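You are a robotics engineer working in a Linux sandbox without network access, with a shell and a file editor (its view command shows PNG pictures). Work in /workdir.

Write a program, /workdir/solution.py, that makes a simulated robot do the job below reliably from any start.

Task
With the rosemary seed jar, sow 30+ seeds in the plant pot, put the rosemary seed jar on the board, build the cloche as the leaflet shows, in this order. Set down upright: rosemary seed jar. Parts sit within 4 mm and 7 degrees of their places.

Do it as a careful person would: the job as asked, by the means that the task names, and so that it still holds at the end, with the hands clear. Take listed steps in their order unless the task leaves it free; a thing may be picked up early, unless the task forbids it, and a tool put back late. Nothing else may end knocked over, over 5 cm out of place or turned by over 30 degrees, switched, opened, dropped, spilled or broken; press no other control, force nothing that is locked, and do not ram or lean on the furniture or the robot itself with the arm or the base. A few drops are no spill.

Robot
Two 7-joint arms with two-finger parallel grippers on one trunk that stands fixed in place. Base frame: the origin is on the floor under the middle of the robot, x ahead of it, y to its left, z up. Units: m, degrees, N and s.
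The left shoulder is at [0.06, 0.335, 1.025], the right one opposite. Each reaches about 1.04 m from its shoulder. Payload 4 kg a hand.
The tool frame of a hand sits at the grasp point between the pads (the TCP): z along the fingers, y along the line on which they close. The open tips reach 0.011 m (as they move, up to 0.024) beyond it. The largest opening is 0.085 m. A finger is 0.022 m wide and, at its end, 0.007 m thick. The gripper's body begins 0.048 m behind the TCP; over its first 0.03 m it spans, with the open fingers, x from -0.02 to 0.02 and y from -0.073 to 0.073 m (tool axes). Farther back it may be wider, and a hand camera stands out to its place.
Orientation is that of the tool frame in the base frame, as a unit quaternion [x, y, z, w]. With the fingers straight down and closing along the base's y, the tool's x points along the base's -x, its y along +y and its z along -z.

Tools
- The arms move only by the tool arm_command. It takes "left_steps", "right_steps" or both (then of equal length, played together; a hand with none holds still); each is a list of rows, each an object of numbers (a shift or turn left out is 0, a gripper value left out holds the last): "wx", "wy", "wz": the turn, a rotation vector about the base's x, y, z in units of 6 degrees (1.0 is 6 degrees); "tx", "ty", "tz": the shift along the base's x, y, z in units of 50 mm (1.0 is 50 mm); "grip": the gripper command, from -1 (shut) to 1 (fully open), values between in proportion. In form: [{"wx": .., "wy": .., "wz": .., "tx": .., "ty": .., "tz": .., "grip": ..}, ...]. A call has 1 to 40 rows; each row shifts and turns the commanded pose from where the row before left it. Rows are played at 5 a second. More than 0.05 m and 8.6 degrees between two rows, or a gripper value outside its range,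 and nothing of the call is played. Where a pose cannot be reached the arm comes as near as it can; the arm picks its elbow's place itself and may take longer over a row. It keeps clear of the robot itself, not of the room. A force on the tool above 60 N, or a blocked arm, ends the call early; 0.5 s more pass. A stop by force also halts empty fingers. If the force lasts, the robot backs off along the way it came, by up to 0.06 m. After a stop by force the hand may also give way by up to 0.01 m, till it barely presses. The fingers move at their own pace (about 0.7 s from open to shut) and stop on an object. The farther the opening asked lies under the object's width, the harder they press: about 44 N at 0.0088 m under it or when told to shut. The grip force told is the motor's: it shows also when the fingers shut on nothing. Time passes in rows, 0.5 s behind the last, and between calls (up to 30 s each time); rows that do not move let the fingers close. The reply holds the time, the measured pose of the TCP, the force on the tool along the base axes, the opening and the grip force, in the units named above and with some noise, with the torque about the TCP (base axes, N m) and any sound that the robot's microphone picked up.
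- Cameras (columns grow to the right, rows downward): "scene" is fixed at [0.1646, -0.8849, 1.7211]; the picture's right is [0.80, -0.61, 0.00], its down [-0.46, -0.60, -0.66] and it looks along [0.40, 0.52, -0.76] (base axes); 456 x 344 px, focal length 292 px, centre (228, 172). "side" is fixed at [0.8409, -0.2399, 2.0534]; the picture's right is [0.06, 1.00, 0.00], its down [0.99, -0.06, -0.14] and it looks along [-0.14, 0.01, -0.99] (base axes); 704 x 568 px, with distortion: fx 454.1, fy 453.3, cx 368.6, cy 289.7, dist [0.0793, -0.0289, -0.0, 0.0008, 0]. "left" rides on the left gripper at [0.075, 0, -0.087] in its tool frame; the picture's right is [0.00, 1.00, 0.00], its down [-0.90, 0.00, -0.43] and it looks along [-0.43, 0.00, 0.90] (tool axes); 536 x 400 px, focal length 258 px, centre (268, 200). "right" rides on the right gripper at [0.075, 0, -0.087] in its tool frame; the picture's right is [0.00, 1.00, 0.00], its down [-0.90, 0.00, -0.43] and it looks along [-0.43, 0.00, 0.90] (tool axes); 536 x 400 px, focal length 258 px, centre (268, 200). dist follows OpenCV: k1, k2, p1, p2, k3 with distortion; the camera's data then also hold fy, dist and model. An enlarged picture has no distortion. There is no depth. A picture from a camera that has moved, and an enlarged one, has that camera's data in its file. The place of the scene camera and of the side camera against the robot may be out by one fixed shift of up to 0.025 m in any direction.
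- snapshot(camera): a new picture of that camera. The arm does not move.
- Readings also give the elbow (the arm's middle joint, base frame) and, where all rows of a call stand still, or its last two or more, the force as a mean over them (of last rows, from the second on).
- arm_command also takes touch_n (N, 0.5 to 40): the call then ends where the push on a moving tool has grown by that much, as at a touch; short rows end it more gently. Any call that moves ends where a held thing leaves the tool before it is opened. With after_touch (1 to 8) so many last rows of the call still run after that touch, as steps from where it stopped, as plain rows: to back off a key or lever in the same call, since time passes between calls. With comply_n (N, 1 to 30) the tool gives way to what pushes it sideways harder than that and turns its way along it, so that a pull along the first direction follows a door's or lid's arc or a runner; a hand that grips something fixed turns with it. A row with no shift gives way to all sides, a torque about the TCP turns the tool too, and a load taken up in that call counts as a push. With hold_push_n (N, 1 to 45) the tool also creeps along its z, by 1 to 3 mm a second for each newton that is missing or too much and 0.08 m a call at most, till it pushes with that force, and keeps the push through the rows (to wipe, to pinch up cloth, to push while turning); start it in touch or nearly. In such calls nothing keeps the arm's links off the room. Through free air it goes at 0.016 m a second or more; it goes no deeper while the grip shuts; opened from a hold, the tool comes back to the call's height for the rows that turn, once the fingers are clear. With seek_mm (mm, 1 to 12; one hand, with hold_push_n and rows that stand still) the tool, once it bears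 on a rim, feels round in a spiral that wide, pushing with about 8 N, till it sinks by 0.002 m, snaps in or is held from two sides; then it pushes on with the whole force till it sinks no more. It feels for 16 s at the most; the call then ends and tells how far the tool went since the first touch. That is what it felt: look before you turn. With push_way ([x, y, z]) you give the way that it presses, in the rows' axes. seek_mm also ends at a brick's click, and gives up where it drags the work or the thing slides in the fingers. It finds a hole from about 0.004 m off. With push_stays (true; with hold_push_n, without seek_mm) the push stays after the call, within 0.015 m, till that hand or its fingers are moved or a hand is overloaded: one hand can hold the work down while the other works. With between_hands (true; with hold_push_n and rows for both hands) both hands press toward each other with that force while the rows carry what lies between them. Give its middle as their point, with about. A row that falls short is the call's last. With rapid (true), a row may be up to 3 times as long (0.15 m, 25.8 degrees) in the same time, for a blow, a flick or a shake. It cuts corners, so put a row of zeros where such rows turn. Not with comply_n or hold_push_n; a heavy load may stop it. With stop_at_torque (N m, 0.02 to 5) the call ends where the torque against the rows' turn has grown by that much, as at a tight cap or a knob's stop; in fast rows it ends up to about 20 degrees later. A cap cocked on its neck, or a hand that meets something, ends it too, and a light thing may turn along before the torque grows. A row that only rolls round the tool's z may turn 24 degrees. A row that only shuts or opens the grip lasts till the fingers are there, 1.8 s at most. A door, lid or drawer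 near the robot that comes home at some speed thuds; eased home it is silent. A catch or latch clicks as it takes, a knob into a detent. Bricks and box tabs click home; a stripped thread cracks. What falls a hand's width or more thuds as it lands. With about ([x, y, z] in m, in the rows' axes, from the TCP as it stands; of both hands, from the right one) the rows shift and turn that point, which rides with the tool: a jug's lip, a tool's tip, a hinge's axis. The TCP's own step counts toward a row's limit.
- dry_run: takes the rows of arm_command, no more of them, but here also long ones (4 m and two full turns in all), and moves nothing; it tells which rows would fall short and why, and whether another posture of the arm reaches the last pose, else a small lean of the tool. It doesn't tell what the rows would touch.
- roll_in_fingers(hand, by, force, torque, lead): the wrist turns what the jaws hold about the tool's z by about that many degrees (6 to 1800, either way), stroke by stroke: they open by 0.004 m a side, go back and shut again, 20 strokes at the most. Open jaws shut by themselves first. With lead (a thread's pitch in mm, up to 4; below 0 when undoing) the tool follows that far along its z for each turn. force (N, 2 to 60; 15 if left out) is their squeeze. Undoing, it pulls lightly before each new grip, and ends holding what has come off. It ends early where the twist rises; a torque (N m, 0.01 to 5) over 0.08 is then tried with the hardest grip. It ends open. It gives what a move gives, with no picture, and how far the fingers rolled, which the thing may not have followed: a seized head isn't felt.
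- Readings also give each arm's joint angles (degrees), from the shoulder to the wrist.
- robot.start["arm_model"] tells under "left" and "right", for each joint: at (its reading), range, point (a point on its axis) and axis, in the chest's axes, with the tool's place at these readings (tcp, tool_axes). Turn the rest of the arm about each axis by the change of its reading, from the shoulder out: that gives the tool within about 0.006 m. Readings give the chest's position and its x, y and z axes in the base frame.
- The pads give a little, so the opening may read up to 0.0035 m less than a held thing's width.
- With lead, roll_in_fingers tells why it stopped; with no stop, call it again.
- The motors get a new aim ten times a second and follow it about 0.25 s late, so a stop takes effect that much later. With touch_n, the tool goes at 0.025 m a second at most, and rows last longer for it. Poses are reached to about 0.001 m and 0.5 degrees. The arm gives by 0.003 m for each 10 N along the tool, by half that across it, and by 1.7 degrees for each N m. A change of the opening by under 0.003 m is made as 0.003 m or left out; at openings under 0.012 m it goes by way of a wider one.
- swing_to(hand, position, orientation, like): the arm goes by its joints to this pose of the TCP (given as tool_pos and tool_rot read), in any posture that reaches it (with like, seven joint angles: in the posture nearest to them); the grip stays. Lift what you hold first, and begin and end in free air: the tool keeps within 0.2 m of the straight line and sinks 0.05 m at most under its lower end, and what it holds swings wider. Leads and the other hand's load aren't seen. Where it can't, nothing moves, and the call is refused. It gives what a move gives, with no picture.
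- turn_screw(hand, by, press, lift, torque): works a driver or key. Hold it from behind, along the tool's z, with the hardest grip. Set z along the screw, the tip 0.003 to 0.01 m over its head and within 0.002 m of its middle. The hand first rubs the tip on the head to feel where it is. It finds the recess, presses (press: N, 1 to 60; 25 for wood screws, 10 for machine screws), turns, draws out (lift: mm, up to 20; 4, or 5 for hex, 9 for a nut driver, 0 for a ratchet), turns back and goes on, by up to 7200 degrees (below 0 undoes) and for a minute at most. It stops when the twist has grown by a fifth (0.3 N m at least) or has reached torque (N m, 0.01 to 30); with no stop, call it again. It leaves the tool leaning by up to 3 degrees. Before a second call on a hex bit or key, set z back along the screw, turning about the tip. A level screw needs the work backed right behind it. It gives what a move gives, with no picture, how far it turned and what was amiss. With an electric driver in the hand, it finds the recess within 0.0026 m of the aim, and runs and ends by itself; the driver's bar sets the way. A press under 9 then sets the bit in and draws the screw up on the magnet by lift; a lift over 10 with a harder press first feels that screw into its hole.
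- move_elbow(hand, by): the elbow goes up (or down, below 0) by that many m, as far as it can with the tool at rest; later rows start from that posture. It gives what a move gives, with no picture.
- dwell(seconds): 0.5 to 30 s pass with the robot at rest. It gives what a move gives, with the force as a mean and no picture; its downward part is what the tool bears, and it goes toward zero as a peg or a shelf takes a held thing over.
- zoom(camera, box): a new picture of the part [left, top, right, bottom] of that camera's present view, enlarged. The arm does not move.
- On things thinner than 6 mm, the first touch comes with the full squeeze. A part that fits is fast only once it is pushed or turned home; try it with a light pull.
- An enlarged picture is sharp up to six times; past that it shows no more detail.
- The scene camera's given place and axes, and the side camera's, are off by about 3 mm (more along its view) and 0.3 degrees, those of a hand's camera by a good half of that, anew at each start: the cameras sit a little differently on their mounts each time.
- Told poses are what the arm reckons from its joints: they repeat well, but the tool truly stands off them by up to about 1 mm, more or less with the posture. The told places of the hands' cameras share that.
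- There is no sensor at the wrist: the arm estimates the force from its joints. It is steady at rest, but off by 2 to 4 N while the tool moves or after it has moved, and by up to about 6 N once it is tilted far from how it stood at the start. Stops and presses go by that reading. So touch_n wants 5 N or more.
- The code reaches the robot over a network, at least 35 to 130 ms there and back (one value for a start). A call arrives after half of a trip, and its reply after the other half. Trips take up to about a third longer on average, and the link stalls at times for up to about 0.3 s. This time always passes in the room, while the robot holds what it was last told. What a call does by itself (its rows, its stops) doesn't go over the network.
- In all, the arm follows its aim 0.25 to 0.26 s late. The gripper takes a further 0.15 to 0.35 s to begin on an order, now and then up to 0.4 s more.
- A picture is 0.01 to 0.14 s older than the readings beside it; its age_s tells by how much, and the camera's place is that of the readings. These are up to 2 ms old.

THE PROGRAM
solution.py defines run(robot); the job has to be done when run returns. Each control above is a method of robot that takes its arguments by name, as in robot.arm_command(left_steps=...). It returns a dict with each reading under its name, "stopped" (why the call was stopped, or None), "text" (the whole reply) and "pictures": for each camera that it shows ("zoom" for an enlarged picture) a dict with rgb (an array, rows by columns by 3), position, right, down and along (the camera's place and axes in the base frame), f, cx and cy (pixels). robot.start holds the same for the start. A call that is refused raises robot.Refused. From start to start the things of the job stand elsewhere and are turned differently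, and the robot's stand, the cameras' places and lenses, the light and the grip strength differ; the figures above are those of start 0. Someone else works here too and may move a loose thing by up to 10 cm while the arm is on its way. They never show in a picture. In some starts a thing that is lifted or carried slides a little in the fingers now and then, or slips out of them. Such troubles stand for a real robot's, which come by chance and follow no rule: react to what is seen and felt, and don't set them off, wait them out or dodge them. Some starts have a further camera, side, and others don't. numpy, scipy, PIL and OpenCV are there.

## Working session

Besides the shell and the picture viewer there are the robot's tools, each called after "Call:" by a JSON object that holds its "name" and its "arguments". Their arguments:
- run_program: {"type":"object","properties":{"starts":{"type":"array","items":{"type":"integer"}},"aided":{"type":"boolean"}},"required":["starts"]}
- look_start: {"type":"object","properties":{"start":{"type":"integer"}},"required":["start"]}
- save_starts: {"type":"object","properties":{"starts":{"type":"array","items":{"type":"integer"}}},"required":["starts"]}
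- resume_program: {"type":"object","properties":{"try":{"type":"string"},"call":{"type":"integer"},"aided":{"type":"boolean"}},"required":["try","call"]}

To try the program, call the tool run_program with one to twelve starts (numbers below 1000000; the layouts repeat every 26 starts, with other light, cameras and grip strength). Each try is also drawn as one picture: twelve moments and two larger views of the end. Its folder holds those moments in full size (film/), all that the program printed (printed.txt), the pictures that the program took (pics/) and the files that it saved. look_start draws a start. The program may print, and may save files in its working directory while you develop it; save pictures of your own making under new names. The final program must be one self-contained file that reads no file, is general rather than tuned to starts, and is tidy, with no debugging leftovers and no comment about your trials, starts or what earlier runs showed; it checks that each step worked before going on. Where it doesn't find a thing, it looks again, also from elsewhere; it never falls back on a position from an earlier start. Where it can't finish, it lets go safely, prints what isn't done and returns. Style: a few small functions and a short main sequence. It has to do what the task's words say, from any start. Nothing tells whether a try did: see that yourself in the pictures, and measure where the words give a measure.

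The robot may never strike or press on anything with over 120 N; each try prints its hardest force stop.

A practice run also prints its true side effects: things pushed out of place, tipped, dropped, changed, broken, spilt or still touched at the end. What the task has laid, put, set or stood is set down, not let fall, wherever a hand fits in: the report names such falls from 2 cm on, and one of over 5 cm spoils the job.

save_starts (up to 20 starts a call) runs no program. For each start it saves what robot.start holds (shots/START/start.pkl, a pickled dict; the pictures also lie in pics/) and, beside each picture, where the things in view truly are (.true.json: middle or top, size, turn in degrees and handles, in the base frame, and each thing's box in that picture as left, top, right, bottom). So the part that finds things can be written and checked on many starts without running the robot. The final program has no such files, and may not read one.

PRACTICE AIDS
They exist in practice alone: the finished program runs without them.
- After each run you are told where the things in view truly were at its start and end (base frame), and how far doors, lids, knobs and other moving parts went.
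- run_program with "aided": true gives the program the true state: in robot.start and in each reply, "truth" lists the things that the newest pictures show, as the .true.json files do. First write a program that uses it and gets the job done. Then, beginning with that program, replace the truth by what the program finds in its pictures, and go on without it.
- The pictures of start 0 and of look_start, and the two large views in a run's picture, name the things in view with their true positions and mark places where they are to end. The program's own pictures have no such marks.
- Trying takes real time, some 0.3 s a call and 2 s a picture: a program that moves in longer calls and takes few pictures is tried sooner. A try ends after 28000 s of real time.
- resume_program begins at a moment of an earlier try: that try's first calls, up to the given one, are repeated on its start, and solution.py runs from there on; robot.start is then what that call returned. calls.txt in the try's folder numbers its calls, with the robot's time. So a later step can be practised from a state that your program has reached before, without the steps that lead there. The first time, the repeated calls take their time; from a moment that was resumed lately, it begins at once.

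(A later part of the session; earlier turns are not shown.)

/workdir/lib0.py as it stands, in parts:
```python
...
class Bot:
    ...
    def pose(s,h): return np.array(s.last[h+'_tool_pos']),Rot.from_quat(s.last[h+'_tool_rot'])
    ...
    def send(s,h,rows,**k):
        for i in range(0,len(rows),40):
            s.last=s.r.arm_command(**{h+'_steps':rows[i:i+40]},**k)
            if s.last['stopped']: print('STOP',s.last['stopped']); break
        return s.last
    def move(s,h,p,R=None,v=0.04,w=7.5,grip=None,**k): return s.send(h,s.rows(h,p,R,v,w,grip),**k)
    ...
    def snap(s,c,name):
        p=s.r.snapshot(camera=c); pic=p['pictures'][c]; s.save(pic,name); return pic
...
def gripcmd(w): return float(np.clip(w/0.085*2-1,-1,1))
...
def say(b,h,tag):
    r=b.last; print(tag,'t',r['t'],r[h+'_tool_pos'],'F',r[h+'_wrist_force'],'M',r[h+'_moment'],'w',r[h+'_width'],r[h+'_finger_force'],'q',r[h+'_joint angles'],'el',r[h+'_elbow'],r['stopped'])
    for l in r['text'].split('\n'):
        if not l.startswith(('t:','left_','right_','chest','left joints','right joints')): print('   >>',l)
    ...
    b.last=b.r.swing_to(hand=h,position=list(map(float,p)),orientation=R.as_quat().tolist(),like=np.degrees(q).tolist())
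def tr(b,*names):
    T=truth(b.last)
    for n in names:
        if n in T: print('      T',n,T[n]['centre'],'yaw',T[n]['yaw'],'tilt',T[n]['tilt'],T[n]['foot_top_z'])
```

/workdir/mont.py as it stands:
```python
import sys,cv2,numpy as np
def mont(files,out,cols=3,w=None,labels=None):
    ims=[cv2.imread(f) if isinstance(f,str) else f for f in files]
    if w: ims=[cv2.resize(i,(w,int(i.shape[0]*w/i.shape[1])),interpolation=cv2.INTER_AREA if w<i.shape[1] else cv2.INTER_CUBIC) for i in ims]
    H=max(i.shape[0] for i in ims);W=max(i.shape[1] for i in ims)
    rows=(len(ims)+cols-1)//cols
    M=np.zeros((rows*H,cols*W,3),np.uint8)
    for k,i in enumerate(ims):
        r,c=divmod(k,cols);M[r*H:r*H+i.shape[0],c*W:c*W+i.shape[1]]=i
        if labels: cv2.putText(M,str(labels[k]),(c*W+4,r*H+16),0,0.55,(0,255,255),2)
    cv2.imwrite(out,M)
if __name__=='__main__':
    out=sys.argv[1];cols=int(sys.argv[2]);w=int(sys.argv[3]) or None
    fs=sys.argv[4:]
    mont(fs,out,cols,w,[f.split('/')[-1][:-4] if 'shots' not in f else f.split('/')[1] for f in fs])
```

```bash
cd /workdir; D=runs/007_start1; cat $D/printed.txt | cut -c1-220;  python3 mont.py w/a.png 4 450 $(for n in p0 p2 p3 s3 p4 s4 stake0 stake2 stake3 stake4 stake5 stake6 meter0 meter3 meter4 meter5; do echo $D/$n.png; done)
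```

```text
swing t 11.3 [0.6996, 0.0994, 1.1502] F [2.9, -0.8, -0.8] M [0.14, -0.28, 0.27] w 0.0851 0.1 q [58.8, 20.7, 44.0, 100.8, -48.3, 0.1, 32.7] el [0.1448, 0.2031, 1.417] None
pre t 13.6 [0.8315, 0.0376, 0.9201] F [1.9, 0.7, -1.0] M [0.16, -0.21, 0.16] w 0.0851 0.0 q [29.6, 53.1, 6.1, 84.5, -30.5, -24.8, 17.2] el [0.3559, 0.1678, 1.2771] None
      T plant pot [0.911, 0.024, 0.846] yaw 121.0 tilt 0 [0.803, 0.888]
at t 18.9 [0.9034, 0.0249, 0.837] F [1.8, 1.2, -0.3] M [-0.1, -0.16, 0.27] w 0.0851 0.0 q [28.1, 68.5, 8.3, 65.0, -31.9, -19.9, 17.1] el [0.4081, 0.1501, 1.178] None
      T plant pot [0.911, 0.024, 0.846] yaw 121.0 tilt 0 [0.803, 0.888]
grip t 21.0 [0.9033, 0.0247, 0.8374] F [2.1, 0.9, -0.1] M [0.17, -0.16, 0.26] w 0.0804 0.0 q [28.7, 68.6, 9.2, 64.9, -33.4, -19.8, 17.4] el [0.407, 0.1459, 1.1769] None
      T plant pot [0.911, 0.023, 0.846] yaw 121.0 tilt 0 [0.803, 0.888]
STOP stopped in row 4 (left hand): the held thing left the tool; the commanded pose is now the measured one
grip t 23.0 [0.9032, 0.0249, 0.838] F [1.9, 1.6, -0.4] M [0.12, -0.26, 0.13] w 0.0792 7.9 q [28.2, 68.5, 8.4, 65.1, -32.1, -20.0, 17.1] el [0.4079, 0.1499, 1.1781] stopped in row 4 (left hand): the held thing left the to
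   >> stopped in row 4 (left hand): the held thing left the tool; the commanded pose is now the measured one
      T plant pot [0.912, 0.023, 0.846] yaw 121.0 tilt 0 [0.803, 0.888]
STOP stopped in row 4 (left hand): the held thing left the tool; the commanded pose is now the measured one
grip t 24.7 [0.903, 0.0249, 0.837] F [3.4, 0.1, -0.8] M [0.15, -0.14, 0.13] w 0.0825 0.0 q [28.3, 68.5, 8.7, 65.0, -32.4, -19.7, 17.3] el [0.4071, 0.1491, 1.1779] stopped in row 4 (left hand): the held thing left the too
   >> stopped in row 4 (left hand): the held thing left the tool; the commanded pose is now the measured one
      T plant pot [0.913, 0.023, 0.846] yaw 120.0 tilt 0 [0.803, 0.888]
lift t 26.6 [0.903, 0.0256, 0.8497] F [2.9, -1.2, -0.3] M [0.17, -0.16, 0.18] w 0.0724 1.9 q [28.1, 67.2, 8.5, 65.7, -32.1, -19.4, 17.2] el [0.4048, 0.152, 1.1871] None
      T plant pot [0.915, 0.023, 0.846] yaw 120.0 tilt 0 [0.803, 0.888]
Traceback (most recent call last):
  File "solution.py", line 108, in run
    b.move('left',g+[0,0,0.08],R,v=0.015); say(b,'left','lift'); b.snap('left','p3'); b.last=robot.snapshot(camera='left'); tr(b,N)
    ~~~~~~^^^^^^^^^^^^^^^^^^^^^^^^^^^^^^^
  File "solution.py", line 22, in move
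    def move(s,h,p,R=None,v=0.04,w=7.5,grip=None,**k): return s.send(h,s.rows(h,p,R,v,w,grip),**k)
                                                                       ~~~~~~^^^^^^^^^^^^^^^^
  File "solution.py", line 11, in rows
    p0,R0=s.pose(h); R=R0 if R is None else R
          ~~~~~~^^^
  File "solution.py", line 8, in pose
    def pose(s,h): return np.array(s.last[h+'_tool_pos']),Rot.from_quat(s.last[h+'_tool_rot'])
                                   ~~~~~~^^^^^^^^^^^^^^^
KeyError: 'left_tool_pos'[ WARN:0@0.015] global loadsave.cpp:275 findDecoder imread_('runs/007_start1/p3.png'): can't open/read file: check file path/integrity
[ WARN:0@0.015] global loadsave.cpp:275 findDecoder imread_('runs/007_start1/s3.png'): can't open/read file: check file path/integrity
[ WARN:0@0.015] global loadsave.cpp:275 findDecoder imread_('runs/007_start1/p4.png'): can't open/read file: check file path/integrity
[ WARN:0@0.015] global loadsave.cpp:275 findDecoder imread_('runs/007_start1/s4.png'): can't open/read file: check file path/integrity
[ WARN:0@0.015] global loadsave.cpp:275 findDecoder imread_('runs/007_start1/stake0.png'): can't open/read file: check file path/integrity
[ WARN:0@0.015] global loadsave.cpp:275 findDecoder imread_('runs/007_start1/stake2.png'): can't open/read file: check file path/integrity
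[ WARN:0@0.015] global loadsave.cpp:275 findDecoder imread_('runs/007_start1/stake3.png'): can't open/read file: check file path/integrity
[ WARN:0@0.015] global loadsave.cpp:275 findDecoder imread_('runs/007_start1/stake4.png'): can't open/read file: check file path/integrity
[ WARN:0@0.015] global loadsave.cpp:275 findDecoder imread_('runs/007_start1/stake5.png'): can't open/read file: check file path/integrity
[ WARN:0@0.015] global loadsave.cpp:275 findDecoder imread_('runs/007_start1/stake6.png'): can't open/read file: check file path/integrity
[ WARN:0@0.015] global loadsave.cpp:275 findDecoder imread_('runs/007_start1/meter0.png'): can't open/read file: check file path/integrity
[ WARN:0@0.015] global loadsave.cpp:275 findDecoder imread_('runs/007_start1/meter3.png'): can't open/read file: check file path/integrity
[ WARN:0@0.015] global loadsave.cpp:275 findDecoder imread_('runs/007_start1/meter4.png'): can't open/read file: check file path/integrity
[ WARN:0@0.015] global loadsave.cpp:275 findDecoder imread_('runs/007_start1/meter5.png'): can't open/read file: check file path/integrity
Traceback (most recent call last):
  File "/workdir/mont.py", line 15, in <module>
    mont(fs,out,cols,w,[f.split('/')[-1][:-4] if 'shots' not in f else f.split('/')[1] for f in fs])
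    ~~~~^^^^^^^^^^^^^^^^^^^^^^^^^^^^^^^^^^^^^^^^^^^^^^^^^^^^^^^^^^^^^^^^^^^^^^^^^^^^^^^^^^^^^^^^^^^^
  File "/workdir/mont.py", line 4, in mont
    if w: ims=[cv2.resize(i,(w,int(i.shape[0]*w/i.shape[1])),interpolation=cv2.INTER_AREA if w<i.shape[1] else cv2.INTER_CUBIC) for i in ims]
                                   ^^^^^^^
AttributeError: 'NoneType' object has no attribute 'shape'
```

View /workdir/w/a.png

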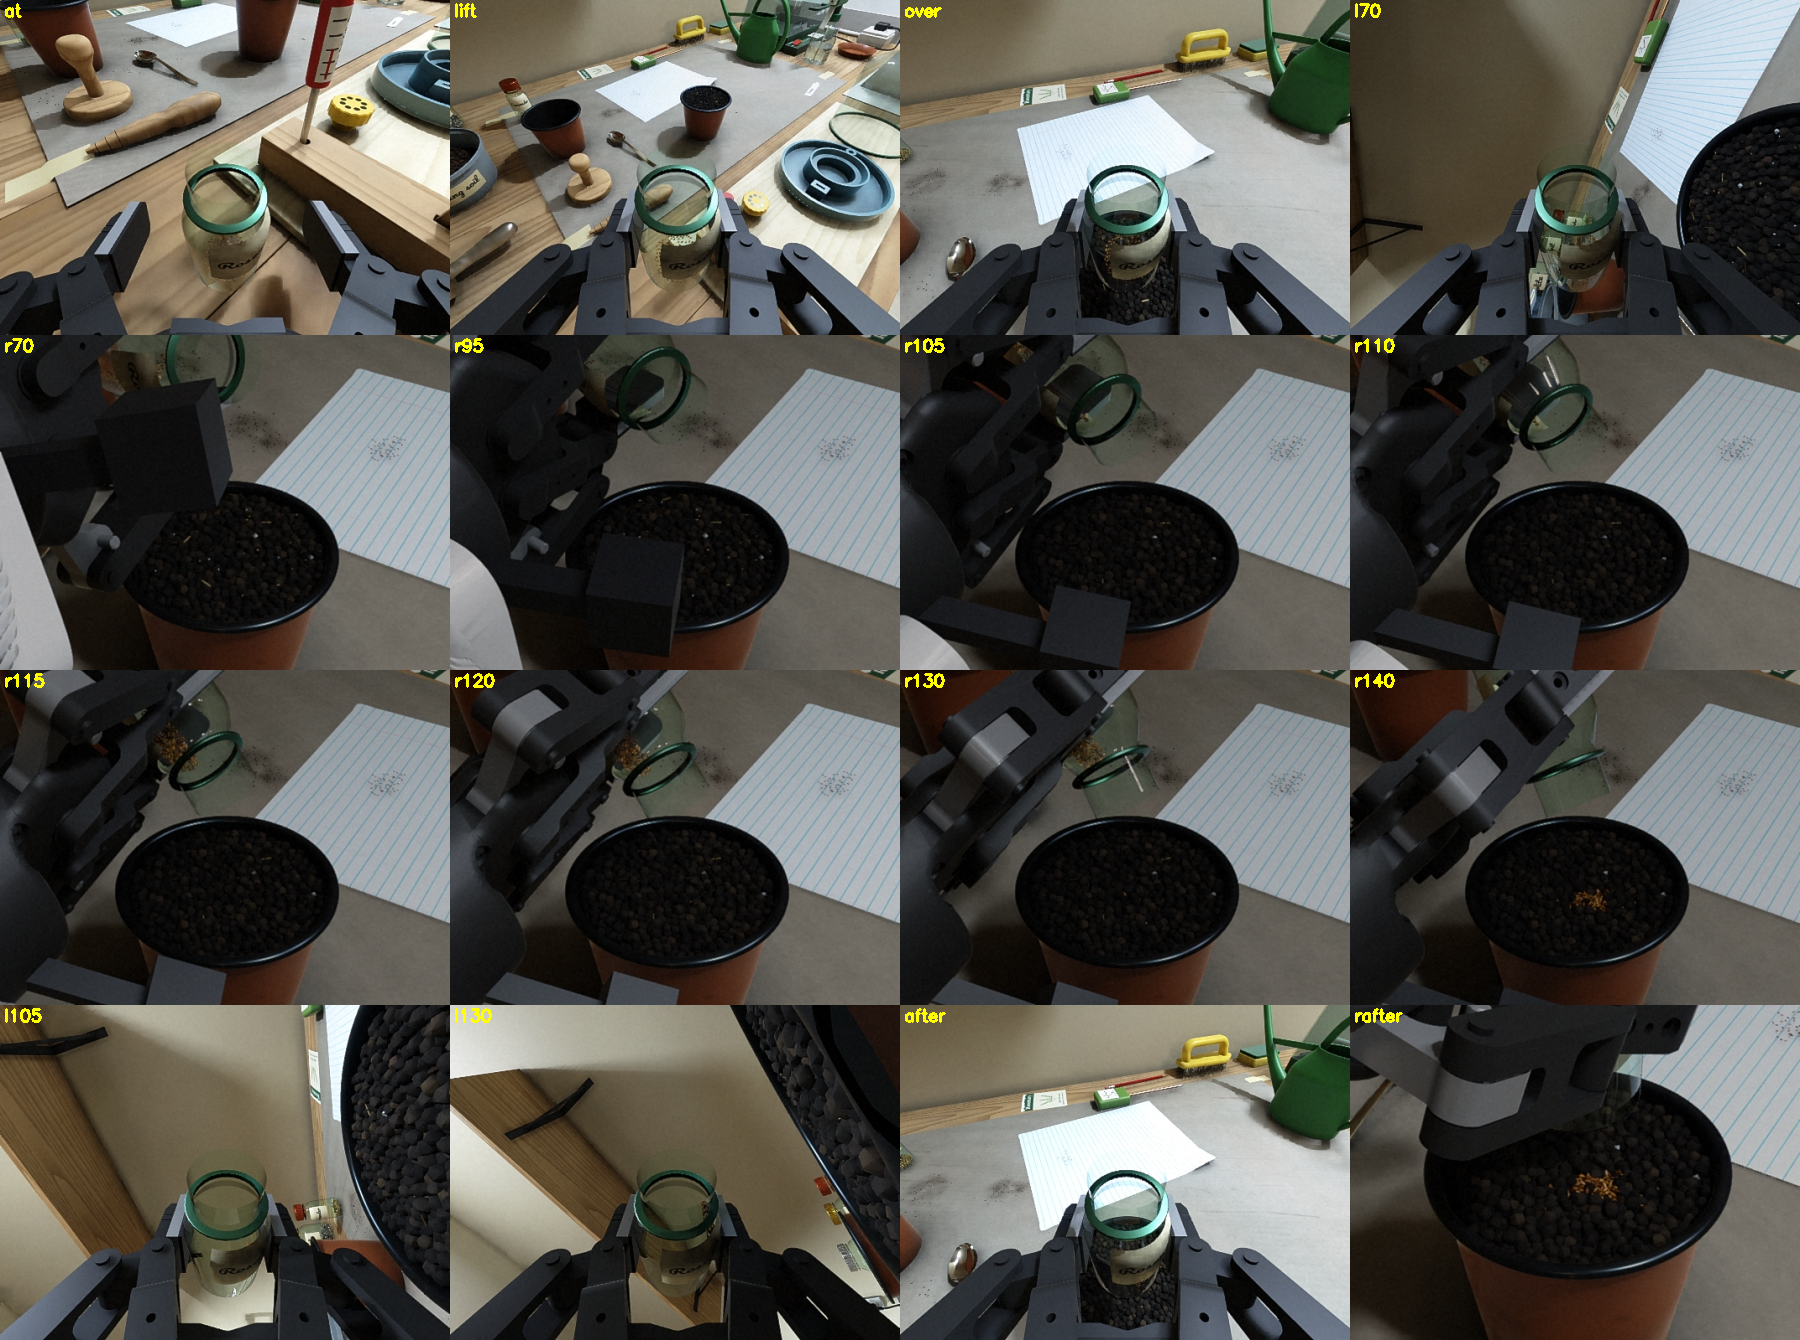

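```bash
cd /workdir; D=runs/007_start1; cat $D/calls.txt; ls $D/pics $D/film;  python3 mont.py w/a.png 3 0 $D/p0.png $D/p1.png $D/p2.png $(ls $D/pics/*left.png | tail -2) $(ls $D/film/*.png | tail -1)
```

```text
1 3.4 s arm_command
2 4.8 s arm_command
3 11.3 s swing_to
4 13.6 s arm_command
5 15.2 s arm_command
6 15.3 s snapshot
7 17.0 s arm_command
8 17.1 s snapshot
9 18.9 s arm_command
10 19.0 s snapshot
11 19.2 s snapshot
12 21.0 s arm_command
13 23.0 s arm_command
14 24.7 s arm_command
15 26.6 s arm_command
16 26.8 s snapshot
runs/007_start1/film:
00_0s.png
01_0s.png
02_11s.png
03_11s.png
04_11s.png
05_17s.png
06_17s.png
07_23s.png
08_23s.png
09_23s.png
10_27s.png
11_27s.png

runs/007_start1/pics:
000_left.json
000_left.png
000_right.json
000_right.png
000_scene.json
000_scene.png
000_side.json
000_side.png
007_left.json
007_left.png
010_left.json
010_left.png
012_left.json
012_left.png
013_left.json
013_left.png
019_left.json
019_left.png
```

View /workdir/w/a.png

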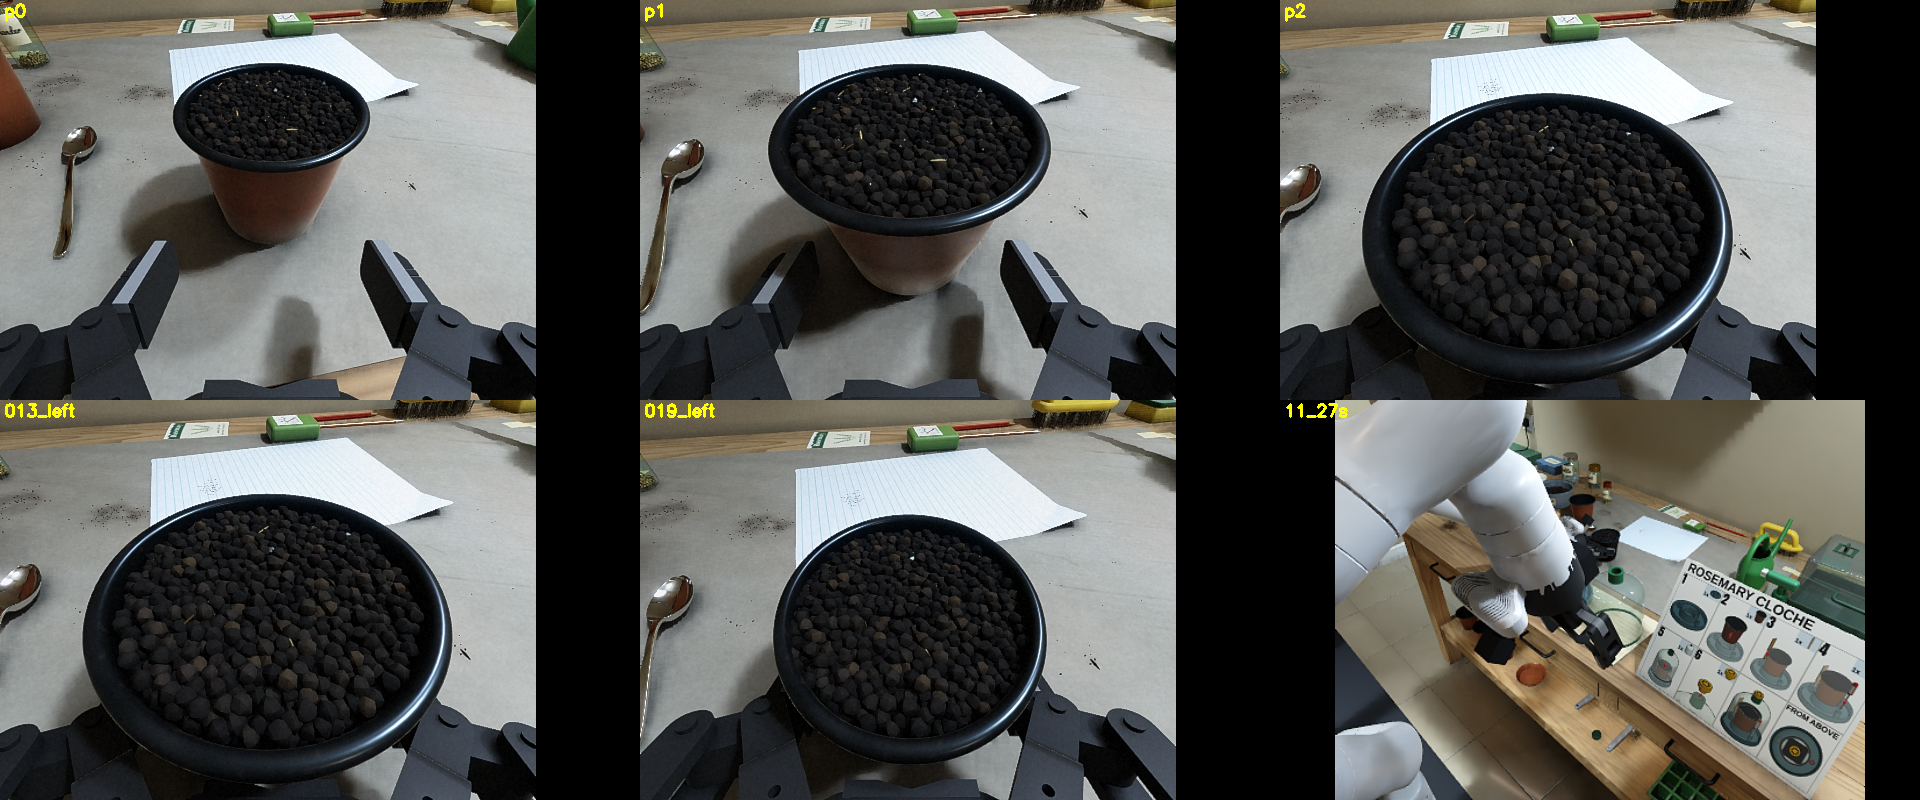

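```bash
cd /workdir; sed -i 's/^def tr(b,\*names):/def tr(b,*names,cam="left"):\n    r=b.r.snapshot(camera=cam)/; s/    T=truth(b.last)$/    T=truth(r)/' lib0.py; tail -6 lib0.py; cat lib0.py > solution.py; cat >> solution.py <<'E'
def run(robot):
    b=Bot.__new__(Bot); b.r=robot; b.last=robot.dwell(seconds=0.5); N='plant pot'
    import os; print(os.getcwd(), os.path.exists('/workdir/lib0.py'))
    b.send('left',[{'grip':gripcmd(0.078)}]); say(b,'left','grip')
    for i in range(4):
        b.last=robot.dwell(seconds=0.5); say(b,'left','dw')
    tr(b,N); b.snap('left','a')
    p,R=b.pose('left')
    for k in(0.003,0.006,0.01,0.02,0.05):
        b.move('left',p+[0,0,k],R,v=0.003); say(b,'left','lift'); tr(b,N)
    b.snap('left','b')
E
```

```text
    b.last=b.r.swing_to(hand=h,position=list(map(float,p)),orientation=R.as_quat().tolist(),like=np.degrees(q).tolist())
def tr(b,*names,cam="left"):
    r=b.r.snapshot(camera=cam)
    T=truth(r)
    for n in names:
        if n in T: print('      T',n,T[n]['centre'],'yaw',T[n]['yaw'],'tilt',T[n]['tilt'],T[n]['foot_top_z'])
```

Call:
{"name": "resume_program", "arguments": {"try": "007_start1", "call": 11, "aided": true}}

```text
start 1: the program ran to its end; ended at 35 s after 19 calls; force stops 0; side effects: pot is still touched; picture: runs/008_start1/film.png
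truly, at the start (base frame, m): rosemary seed jar middle [0.695, 0.283, 0.843], turned -87.0 degrees; plant pot middle [0.911, 0.024, 0.846], turned 121.0 degrees; board top [0.668, -0.042, 0.808], turned -89.0 degrees; cloche dish middle [0.668, -0.042, 0.826], turned -89.0 degrees; plant stake middle [0.621, 0.19, 0.869], turned -89.0 degrees; stem thermometer middle [0.714, 0.196, 0.869], turned -89.0 degrees; clear dome middle [0.67, -0.237, 0.901], turned -89.0 degrees; vent plug middle [0.717, 0.108, 0.82], turned -89.0 degrees; stake holder middle [0.666, 0.193, 0.823], turned -89.0 degrees
truly, at the end (base frame, m): rosemary seed jar middle [0.695, 0.283, 0.843], turned -87.0 degrees; plant pot middle [0.91, 0.023, 0.888], turned 120.0 degrees; board top [0.668, -0.042, 0.808], turned -89.0 degrees; cloche dish middle [0.668, -0.042, 0.826], turned -89.0 degrees; plant stake middle [0.621, 0.19, 0.869], turned -89.0 degrees; stem thermometer middle [0.714, 0.196, 0.869], turned -89.0 degrees; clear dome middle [0.67, -0.237, 0.901], turned -89.0 degrees; vent plug middle [0.717, 0.108, 0.82], turned -89.0 degrees; teaspoon middle [0.96, 0.175, 0.81], turned 7.0 degrees; wooden dibber middle [0.835, 0.251, 0.813], turned 82.0 degrees; lined paper middle [1.142, -0.03, 0.804]; cloche board middle [0.668, -0.042, 0.804], turned -89.0 degrees; soil tamper middle [0.925, 0.28, 0.839], turned -90.0 degrees; label drawer middle [0.721, -0.05, 0.689], slid to 0.0 (shut 0.0, open 0.3); empty pot middle [1.05, 0.27, 0.846], turned -66.0 degrees; stake holder middle [0.666, 0.193, 0.823], turned -89.0 degrees
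truly, parts that move: label drawer slides from 0 (shut) to 300 (open) mm: 0 at the start, 0 to 0 on the way, 0 at the end
/workdir/runs/008_start1 True
grip t 21.6 [0.9032, 0.0246, 0.838] F [2.0, 1.5, 0.2] M [-0.04, -0.18, 0.09] w 0.0788 1.2 q [28.7, 68.6, 9.2, 65.0, -33.4, -19.8, 17.4] el [0.4061, 0.146, 1.1779] None
dw t 22.7 [0.9032, 0.0246, 0.8378] F [2.2, 1.4, 0.2] M [-0.04, -0.19, 0.09] w 0.0788 1.2 q [28.7, 68.6, 9.2, 64.9, -33.4, -19.8, 17.4] el [0.4061, 0.146, 1.1779] None
dw t 23.8 [0.9033, 0.0245, 0.8377] F [2.4, 1.1, 0.2] M [-0.02, -0.18, 0.11] w 0.0788 1.0 q [28.7, 68.6, 9.2, 64.9, -33.4, -19.8, 17.4] el [0.406, 0.1459, 1.1771] None
dw t 24.9 [0.9033, 0.0245, 0.8377] F [2.4, 1.0, 0.2] M [-0.01, -0.17, 0.11] w 0.0788 0.9 q [28.7, 68.6, 9.2, 64.9, -33.4, -19.8, 17.4] el [0.406, 0.1459, 1.1771] None
dw t 26.1 [0.9033, 0.0245, 0.8376] F [2.7, 0.9, 0.0] M [-0.02, -0.16, 0.12] w 0.0788 0.8 q [28.7, 68.6, 9.2, 64.9, -33.4, -19.8, 17.4] el [0.406, 0.1459, 1.1771] None
      T plant pot [0.911, 0.023, 0.846] yaw 121.0 tilt 0 [0.803, 0.888]
STOP stopped in row 2 (left hand): the held thing left the tool; the commanded pose is now the measured one
lift t 27.5 [0.9029, 0.0248, 0.8397] F [2.3, 1.0, -2.9] M [0.17, -0.17, 0.12] w 0.0788 0.9 q [28.8, 68.3, 9.3, 65.1, -33.5, -19.5, 17.5] el [0.406, 0.1459, 1.1789] stopped in row 2 (left hand): the held thing left the tool; the commanded pose is now the measured one
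   >> stopped in row 2 (left hand): the held thing left the tool; the commanded pose is now the measured one
      T plant pot [0.911, 0.023, 0.846] yaw 121.0 tilt 0 [0.803, 0.889]
lift t 28.6 [0.903, 0.0247, 0.8426] F [2.3, 0.5, -3.6] M [0.06, -0.47, 0.09] w 0.0788 1.6 q [28.9, 68.0, 9.5, 65.1, -33.7, -19.3, 17.6] el [0.4049, 0.1459, 1.1811] None
      T plant pot [0.911, 0.023, 0.846] yaw 120.0 tilt 1 [0.803, 0.89]
lift t 29.8 [0.9034, 0.0244, 0.8486] F [2.2, 0.8, -4.3] M [-0.03, -0.52, -0.02] w 0.0788 1.1 q [29.0, 67.5, 9.8, 65.2, -34.0, -18.8, 17.8] el [0.4031, 0.1461, 1.1849] None
      T plant pot [0.911, 0.023, 0.85] yaw 120.0 tilt 2 [0.806, 0.894]
lift t 31.4 [0.9036, 0.0244, 0.8573] F [2.3, 1.1, -2.5] M [0.08, -0.26, -0.08] w 0.0788 1.1 q [29.3, 66.7, 10.4, 65.3, -34.5, -17.9, 18.0] el [0.3998, 0.146, 1.1901] None
      T plant pot [0.911, 0.023, 0.858] yaw 120.0 tilt 3 [0.812, 0.903]
lift t 34.3 [0.9034, 0.0241, 0.8883] F [3.0, -0.5, -2.0] M [0.16, -0.1, 0.18] w 0.0788 1.2 q [30.4, 63.8, 12.7, 65.8, -36.5, -15.0, 18.9] el [0.3892, 0.143, 1.209] None
      T plant pot [0.91, 0.023, 0.888] yaw 120.0 tilt 4 [0.84, 0.935]
```

```bash
cd /workdir; D=$(ls -d runs/* | tail -1); echo $D; cat $D/printed.txt | sed 's/ q \[.*\] el \[[^]]*\]//' | cut -c1-220
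```

```text
runs/008_start1
/workdir/runs/008_start1 True
grip t 21.6 [0.9032, 0.0246, 0.838] F [2.0, 1.5, 0.2] M [-0.04, -0.18, 0.09] w 0.0788 1.2 None
dw t 22.7 [0.9032, 0.0246, 0.8378] F [2.2, 1.4, 0.2] M [-0.04, -0.19, 0.09] w 0.0788 1.2 None
dw t 23.8 [0.9033, 0.0245, 0.8377] F [2.4, 1.1, 0.2] M [-0.02, -0.18, 0.11] w 0.0788 1.0 None
dw t 24.9 [0.9033, 0.0245, 0.8377] F [2.4, 1.0, 0.2] M [-0.01, -0.17, 0.11] w 0.0788 0.9 None
dw t 26.1 [0.9033, 0.0245, 0.8376] F [2.7, 0.9, 0.0] M [-0.02, -0.16, 0.12] w 0.0788 0.8 None
      T plant pot [0.911, 0.023, 0.846] yaw 121.0 tilt 0 [0.803, 0.888]
STOP stopped in row 2 (left hand): the held thing left the tool; the commanded pose is now the measured one
lift t 27.5 [0.9029, 0.0248, 0.8397] F [2.3, 1.0, -2.9] M [0.17, -0.17, 0.12] w 0.0788 0.9 stopped in row 2 (left hand): the held thing left the tool; the commanded pose is now the measured one
   >> stopped in row 2 (left hand): the held thing left the tool; the commanded pose is now the measured one
      T plant pot [0.911, 0.023, 0.846] yaw 121.0 tilt 0 [0.803, 0.889]
lift t 28.6 [0.903, 0.0247, 0.8426] F [2.3, 0.5, -3.6] M [0.06, -0.47, 0.09] w 0.0788 1.6 None
      T plant pot [0.911, 0.023, 0.846] yaw 120.0 tilt 1 [0.803, 0.89]
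lift t 29.8 [0.9034, 0.0244, 0.8486] F [2.2, 0.8, -4.3] M [-0.03, -0.52, -0.02] w 0.0788 1.1 None
      T plant pot [0.911, 0.023, 0.85] yaw 120.0 tilt 2 [0.806, 0.894]
lift t 31.4 [0.9036, 0.0244, 0.8573] F [2.3, 1.1, -2.5] M [0.08, -0.26, -0.08] w 0.0788 1.1 None
      T plant pot [0.911, 0.023, 0.858] yaw 120.0 tilt 3 [0.812, 0.903]
lift t 34.3 [0.9034, 0.0241, 0.8883] F [3.0, -0.5, -2.0] M [0.16, -0.1, 0.18] w 0.0788 1.2 None
      T plant pot [0.91, 0.023, 0.888] yaw 120.0 tilt 4 [0.84, 0.935]
```

```bash
cd /workdir; cat lib0.py > solution.py; cat >> solution.py <<'E'
def run(robot):
    b=Bot.__new__(Bot); b.r=robot; b.last=robot.dwell(seconds=0.5); N='plant pot'
    p,R=b.pose('left'); f=Rot.from_euler('z',-10,degrees=True).apply([1,0,0])
    for k in(0.003,0.006,0.009,0.012):
        b.move('left',p+k*f,R,v=0.002); say(b,'left',f'fwd{k}'); tr(b,N)
    b.move('left',p+0.010*f,R,v=0.002)
    for w in (0.079,0.078,0.077,0.076,0.075,0.074,0.073,0.072):
        b.send('left',[{'grip':gripcmd(w)}]); say(b,'left',f'grip{w}')
        for i in range(2):
            b.last=robot.dwell(seconds=0.7); say(b,'left','dw')
        tr(b,N); b.snap('left',f'g{w}')
        b.send('left',[{'grip':1}]); b.last=robot.dwell(seconds=0.7); b.snap('left',f'o{w}')
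E
cat > show.sh <<'E'
D=${1:-$(ls -d runs/* | tail -1)}; echo $D; cat $D/printed.txt | sed 's/ q \[.*\] el \[[^]]*\]//; s/; the commanded pose is now the measured one//' | grep -v '^   >> stopped\|^STOP' | cut -c1-200
E
```

```text
(no output)
```

Call:
{"name": "resume_program", "arguments": {"try": "007_start1", "call": 11, "aided": true}}

```text
start 1: the program ran to its end; ended at 81 s after 74 calls; force stops 0; side effects: none; picture: runs/009_start1/film.png
truly, at the start (base frame, m): rosemary seed jar middle [0.695, 0.283, 0.843], turned -87.0 degrees; plant pot middle [0.911, 0.024, 0.846], turned 121.0 degrees; board top [0.668, -0.042, 0.808], turned -89.0 degrees; cloche dish middle [0.668, -0.042, 0.826], turned -89.0 degrees; plant stake middle [0.621, 0.19, 0.869], turned -89.0 degrees; stem thermometer middle [0.714, 0.196, 0.869], turned -89.0 degrees; clear dome middle [0.67, -0.237, 0.901], turned -89.0 degrees; vent plug middle [0.717, 0.108, 0.82], turned -89.0 degrees; stake holder middle [0.666, 0.193, 0.823], turned -89.0 degrees
truly, at the end (base frame, m): rosemary seed jar middle [0.695, 0.283, 0.843], turned -87.0 degrees; plant pot middle [0.925, 0.021, 0.846], turned 120.0 degrees; board top [0.668, -0.042, 0.808], turned -89.0 degrees; cloche dish middle [0.668, -0.042, 0.826], turned -89.0 degrees; plant stake middle [0.621, 0.19, 0.869], turned -89.0 degrees; stem thermometer middle [0.714, 0.196, 0.869], turned -89.0 degrees; clear dome middle [0.67, -0.237, 0.901], turned -89.0 degrees; vent plug middle [0.717, 0.108, 0.82], turned -89.0 degrees; teaspoon middle [0.96, 0.175, 0.81], turned 7.0 degrees; wooden dibber middle [0.835, 0.251, 0.813], turned 82.0 degrees; lined paper middle [1.142, -0.03,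 0.804]; label drawer middle [0.721, -0.05, 0.689], slid to 0.0 (shut 0.0, open 0.3); cloche board middle [0.668, -0.042, 0.804], turned -89.0 degrees; soil tamper middle [0.925, 0.28, 0.839], turned -90.0 degrees; empty pot middle [1.05, 0.27, 0.846], turned -66.0 degrees; stake holder middle [0.666, 0.193, 0.823], turned -89.0 degrees
truly, parts that move: label drawer slides from 0 (shut) to 300 (open) mm: 0 at the start, 0 to 0 on the way, 0 at the end
 1.3, 0.9] M [0.03, -0.05, -0.1] w 0.0764 1.8 q [28.9, 69.7, 10.7, 62.0, -34.9, -17.6, 18.0] el [0.4082, 0.144, 1.1699] None
      T plant pot [0.921, 0.022, 0.846] yaw 120.0 tilt 0 [0.803, 0.888]
grip0.075 t 54.5 [0.913, 0.023, 0.8388] F [2.3, 1.2, 1.4] M [0.08, -0.05, 0.01] w 0.0756 4.4 q [29.0, 69.6, 10.6, 62.1, -34.8, -17.6, 18.0] el [0.4082, 0.144, 1.1699] None
dw t 55.8 [0.913, 0.023, 0.8387] F [2.7, 1.1, 2.3] M [0.08, -0.08, 0.03] w 0.0752 3.7 q [29.0, 69.7, 10.6, 62.1, -34.8, -17.7, 18.0] el [0.4082, 0.144, 1.1699] None
dw t 57.1 [0.9129, 0.023, 0.8382] F [2.9, 1.1, 1.9] M [0.06, -0.09, 0.03] w 0.0752 3.3 q [29.0, 69.7, 10.7, 62.0, -34.9, -17.6, 18.0] el [0.4082, 0.144, 1.1699] None
      T plant pot [0.922, 0.021, 0.846] yaw 120.0 tilt 0 [0.803, 0.888]
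grip0.074 t 61.3 [0.9128, 0.0231, 0.8386] F [2.8, 0.2, 0.6] M [0.29, 0.04, 0.18] w 0.0756 3.6 q [29.0, 69.6, 10.7, 62.1, -34.9, -17.6, 18.0] el [0.4081, 0.143, 1.17] None
dw t 62.6 [0.913, 0.0231, 0.8384] F [2.9, 0.1, 1.4] M [0.24, 0.08, 0.22] w 0.0752 3.0 q [29.0, 69.6, 10.7, 62.1, -34.9, -17.7, 18.0] el [0.4081, 0.143, 1.17] None
dw t 64.0 [0.913, 0.0231, 0.8384] F [3.0, 0.2, 1.3] M [0.27, 0.06, 0.17] w 0.0752 3.1 q [29.0, 69.6, 10.7, 62.1, -34.9, -17.7, 18.0] el [0.4081, 0.143, 1.17] None
      T plant pot [0.923, 0.021, 0.846] yaw 120.0 tilt 0 [0.803, 0.888]
grip0.073 t 68.2 [0.9126, 0.0231, 0.8381] F [2.6, 0.2, 1.5] M [0.1, -0.03, -0.06] w 0.0745 4.2 q [29.0, 69.7, 10.6, 62.2, -34.8, -17.8, 18.0] el [0.4081, 0.143, 1.1699] None
dw t 69.5 [0.9125, 0.0231, 0.8381] F [2.8, 0.2, 2.0] M [0.1, -0.05, -0.09] w 0.0745 3.7 q [29.0, 69.7, 10.6, 62.2, -34.8, -17.9, 18.0] el [0.4081, 0.143, 1.1699] None
dw t 70.8 [0.9126, 0.0231, 0.8381] F [2.7, 0.2, 2.2] M [0.05, -0.06, -0.05] w 0.0745 4.2 q [29.0, 69.7, 10.6, 62.2, -34.8, -17.9, 18.0] el [0.4081, 0.143, 1.1699] None
      T plant pot [0.924, 0.021, 0.846] yaw 120.0 tilt 0 [0.803, 0.888]
grip0.072 t 75.0 [0.9127, 0.0229, 0.8385] F [2.4, 0.9, 1.6] M [0.04, -0.18, -0.06] w 0.0739 5.6 q [29.0, 69.6, 10.7, 62.1, -34.9, -17.8, 18.0] el [0.4081, 0.1431, 1.17] None
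dw t 76.5 [0.9126, 0.0229, 0.8386] F [2.7, 0.6, 2.9] M [0.07, -0.22, -0.08] w 0.0735 5.8 q [29.1, 69.7, 10.7, 62.2, -34.9, -17.9, 18.0] el [0.4081, 0.1431, 1.17] None
dw t 77.8 [0.9126, 0.0229, 0.8386] F [2.7, 0.7, 3.0] M [0.0, -0.2, -0.09] w 0.0735 6.0 q [29.1, 69.7, 10.7, 62.2, -34.9, -17.9, 18.0] el [0.4081, 0.1431, 1.17] None
      T plant pot [0.925, 0.021, 0.846] yaw 120.0 tilt 0 [0.803, 0.888]
```

```bash
cd /workdir; sh show.sh; D=$(ls -d runs/* | tail -1); python3 mont.py w/a.png 6 300 $(ls $D/g0*.png | sort -r) $(ls $D/o0*.png | sort -r)
```

```text
runs/009_start1
fwd0.003 t 21.3 [0.9062, 0.0248, 0.8378] F [1.3, 1.3, -0.8] M [-0.07, -0.31, 0.08] w 0.0851 0.1 None
      T plant pot [0.911, 0.024, 0.846] yaw 121.0 tilt 0 [0.803, 0.888]
fwd0.006 t 22.5 [0.9096, 0.0232, 0.8384] F [1.4, 1.3, -0.8] M [0.08, -0.22, -0.01] w 0.0851 0.0 None
      T plant pot [0.914, 0.023, 0.846] yaw 122.0 tilt 0 [0.803, 0.888]
fwd0.009 t 23.6 [0.9119, 0.0232, 0.8372] F [0.9, 1.5, -0.6] M [0.11, -0.31, -0.03] w 0.0851 0.0 None
      T plant pot [0.915, 0.023, 0.846] yaw 121.0 tilt 0 [0.803, 0.888]
fwd0.012 t 24.8 [0.9158, 0.0226, 0.8375] F [2.1, 0.5, -1.0] M [0.15, -0.31, 0.04] w 0.0851 0.0 None
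      T plant pot [0.919, 0.022, 0.846] yaw 121.0 tilt 0 [0.803, 0.888]
grip0.079 t 27.0 [0.9136, 0.0232, 0.8376] F [3.4, 0.3, -0.7] M [0.03, -0.1, 0.01] w 0.0796 1.3 None
dw t 28.3 [0.9137, 0.0232, 0.8376] F [3.1, 0.0, -0.7] M [0.02, -0.1, 0.03] w 0.0796 1.0 None
dw t 29.6 [0.9137, 0.0232, 0.8376] F [3.2, -0.1, -0.8] M [0.01, -0.1, 0.03] w 0.0796 0.1 None
      T plant pot [0.919, 0.022, 0.846] yaw 121.0 tilt 0 [0.803, 0.888]
grip0.078 t 33.6 [0.9137, 0.0233, 0.8376] F [3.1, 0.4, -0.5] M [0.02, -0.09, 0.0] w 0.0788 1.8 None
dw t 35.0 [0.9137, 0.0233, 0.8376] F [3.2, 0.3, -0.4] M [0.01, -0.08, 0.03] w 0.0788 0.6 None
dw t 36.3 [0.9137, 0.0232, 0.8376] F [3.5, 0.2, -0.8] M [-0.01, -0.1, 0.02] w 0.0788 0.7 None
      T plant pot [0.919, 0.022, 0.846] yaw 120.0 tilt 0 [0.803, 0.888]
grip0.077 t 40.5 [0.9136, 0.0233, 0.8376] F [3.0, 0.6, -0.4] M [0.03, -0.11, 0.02] w 0.0781 2.2 None
dw t 41.8 [0.9134, 0.0233, 0.8378] F [3.2, 0.9, -0.7] M [0.02, 0.0, -0.03] w 0.0781 0.9 None
dw t 43.1 [0.9134, 0.0233, 0.8378] F [2.8, 0.9, -1.3] M [0.02, -0.02, -0.05] w 0.0781 0.6 None
      T plant pot [0.921, 0.022, 0.846] yaw 120.0 tilt 0 [0.803, 0.888]
grip0.076 t 47.3 [0.9131, 0.023, 0.8385] F [2.6, 1.3, 0.4] M [0.04, -0.07, -0.11] w 0.0768 2.5 None
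dw t 48.6 [0.9131, 0.023, 0.8385] F [2.6, 1.3, 0.6] M [0.06, -0.09, -0.09] w 0.0764 2.0 None
dw t 49.9 [0.9131, 0.023, 0.8384] F [2.8, 1.3, 0.9] M [0.03, -0.05, -0.1] w 0.0764 1.8 None
      T plant pot [0.921, 0.022, 0.846] yaw 120.0 tilt 0 [0.803, 0.888]
grip0.075 t 54.5 [0.913, 0.023, 0.8388] F [2.3, 1.2, 1.4] M [0.08, -0.05, 0.01] w 0.0756 4.4 None
dw t 55.8 [0.913, 0.023, 0.8387] F [2.7, 1.1, 2.3] M [0.08, -0.08, 0.03] w 0.0752 3.7 None
dw t 57.1 [0.9129, 0.023, 0.8382] F [2.9, 1.1, 1.9] M [0.06, -0.09, 0.03] w 0.0752 3.3 None
      T plant pot [0.922, 0.021, 0.846] yaw 120.0 tilt 0 [0.803, 0.888]
grip0.074 t 61.3 [0.9128, 0.0231, 0.8386] F [2.8, 0.2, 0.6] M [0.29, 0.04, 0.18] w 0.0756 3.6 None
dw t 62.6 [0.913, 0.0231, 0.8384] F [2.9, 0.1, 1.4] M [0.24, 0.08, 0.22] w 0.0752 3.0 None
dw t 64.0 [0.913, 0.0231, 0.8384] F [3.0, 0.2, 1.3] M [0.27, 0.06, 0.17] w 0.0752 3.1 None
      T plant pot [0.923, 0.021, 0.846] yaw 120.0 tilt 0 [0.803, 0.888]
grip0.073 t 68.2 [0.9126, 0.0231, 0.8381] F [2.6, 0.2, 1.5] M [0.1, -0.03, -0.06] w 0.0745 4.2 None
dw t 69.5 [0.9125, 0.0231, 0.8381] F [2.8, 0.2, 2.0] M [0.1, -0.05, -0.09] w 0.0745 3.7 None
dw t 70.8 [0.9126, 0.0231, 0.8381] F [2.7, 0.2, 2.2] M [0.05, -0.06, -0.05] w 0.0745 4.2 None
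      T plant pot [0.924, 0.021, 0.846] yaw 120.0 tilt 0 [0.803, 0.888]
grip0.072 t 75.0 [0.9127, 0.0229, 0.8385] F [2.4, 0.9, 1.6] M [0.04, -0.18, -0.06] w 0.0739 5.6 None
dw t 76.5 [0.9126, 0.0229, 0.8386] F [2.7, 0.6, 2.9] M [0.07, -0.22, -0.08] w 0.0735 5.8 None
dw t 77.8 [0.9126, 0.0229, 0.8386] F [2.7, 0.7, 3.0] M [0.0, -0.2, -0.09] w 0.0735 6.0 None
      T plant pot [0.925, 0.021, 0.846] yaw 120.0 tilt 0 [0.803, 0.888]
```

View /workdir/w/a.png

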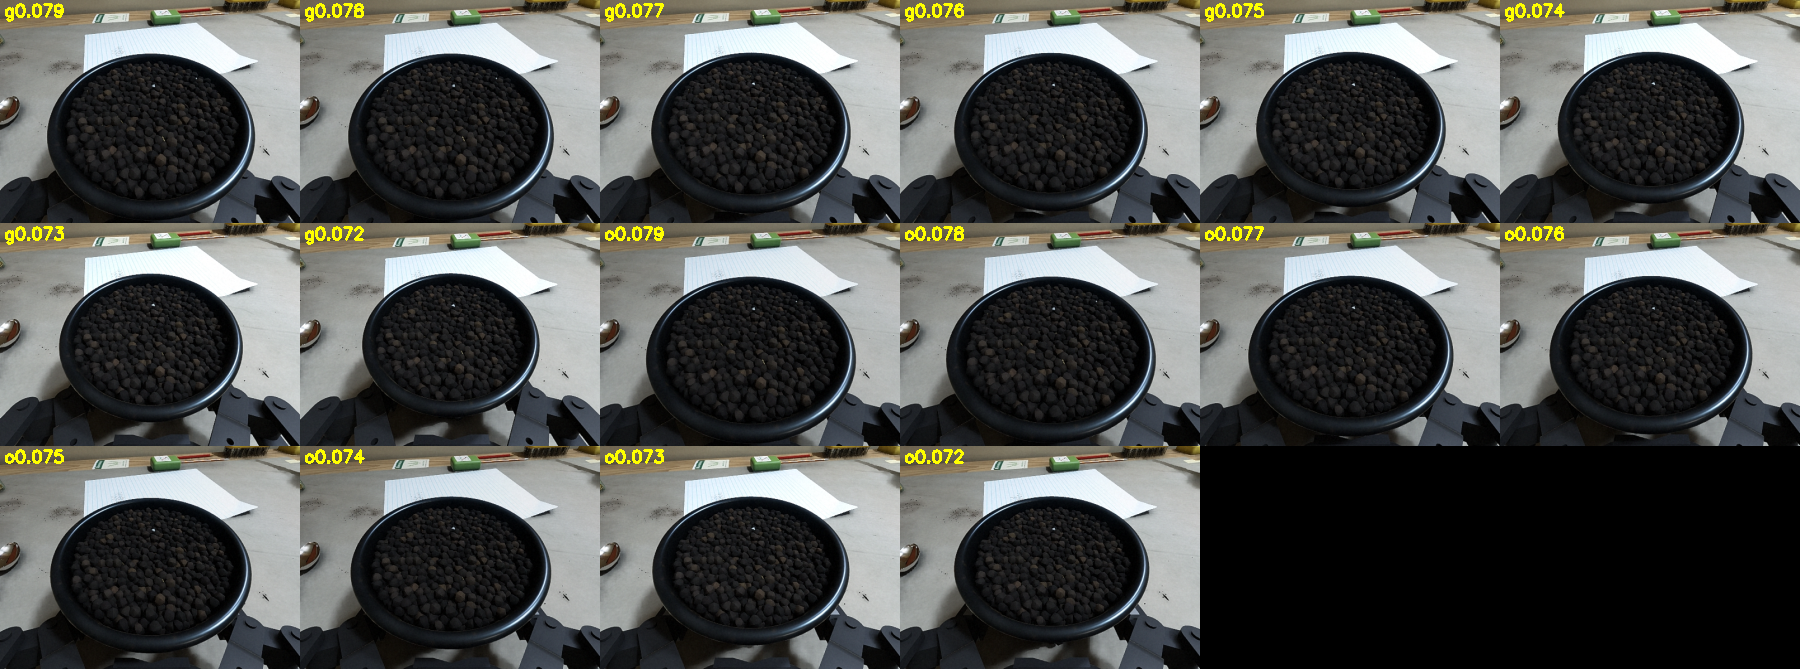

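```bash
cd /workdir; cat lib0.py > solution.py; cat >> solution.py <<'E'
def run(robot):
    b=Bot.__new__(Bot); b.r=robot; N='plant pot'
    b.send('left',[{'grip':gripcmd(0.076)},{},{},{}]); say(b,'left','grip')
    for i in range(8):
        b.last=robot.dwell(seconds=0.5); say(b,'left','dw'); b.snap('left',f'g{i}')
    tr(b,N)
    b.send('left',[{'grip':1}]); b.last=robot.dwell(seconds=0.7); b.snap('left','g9')
E
```

```text
(no output)
```

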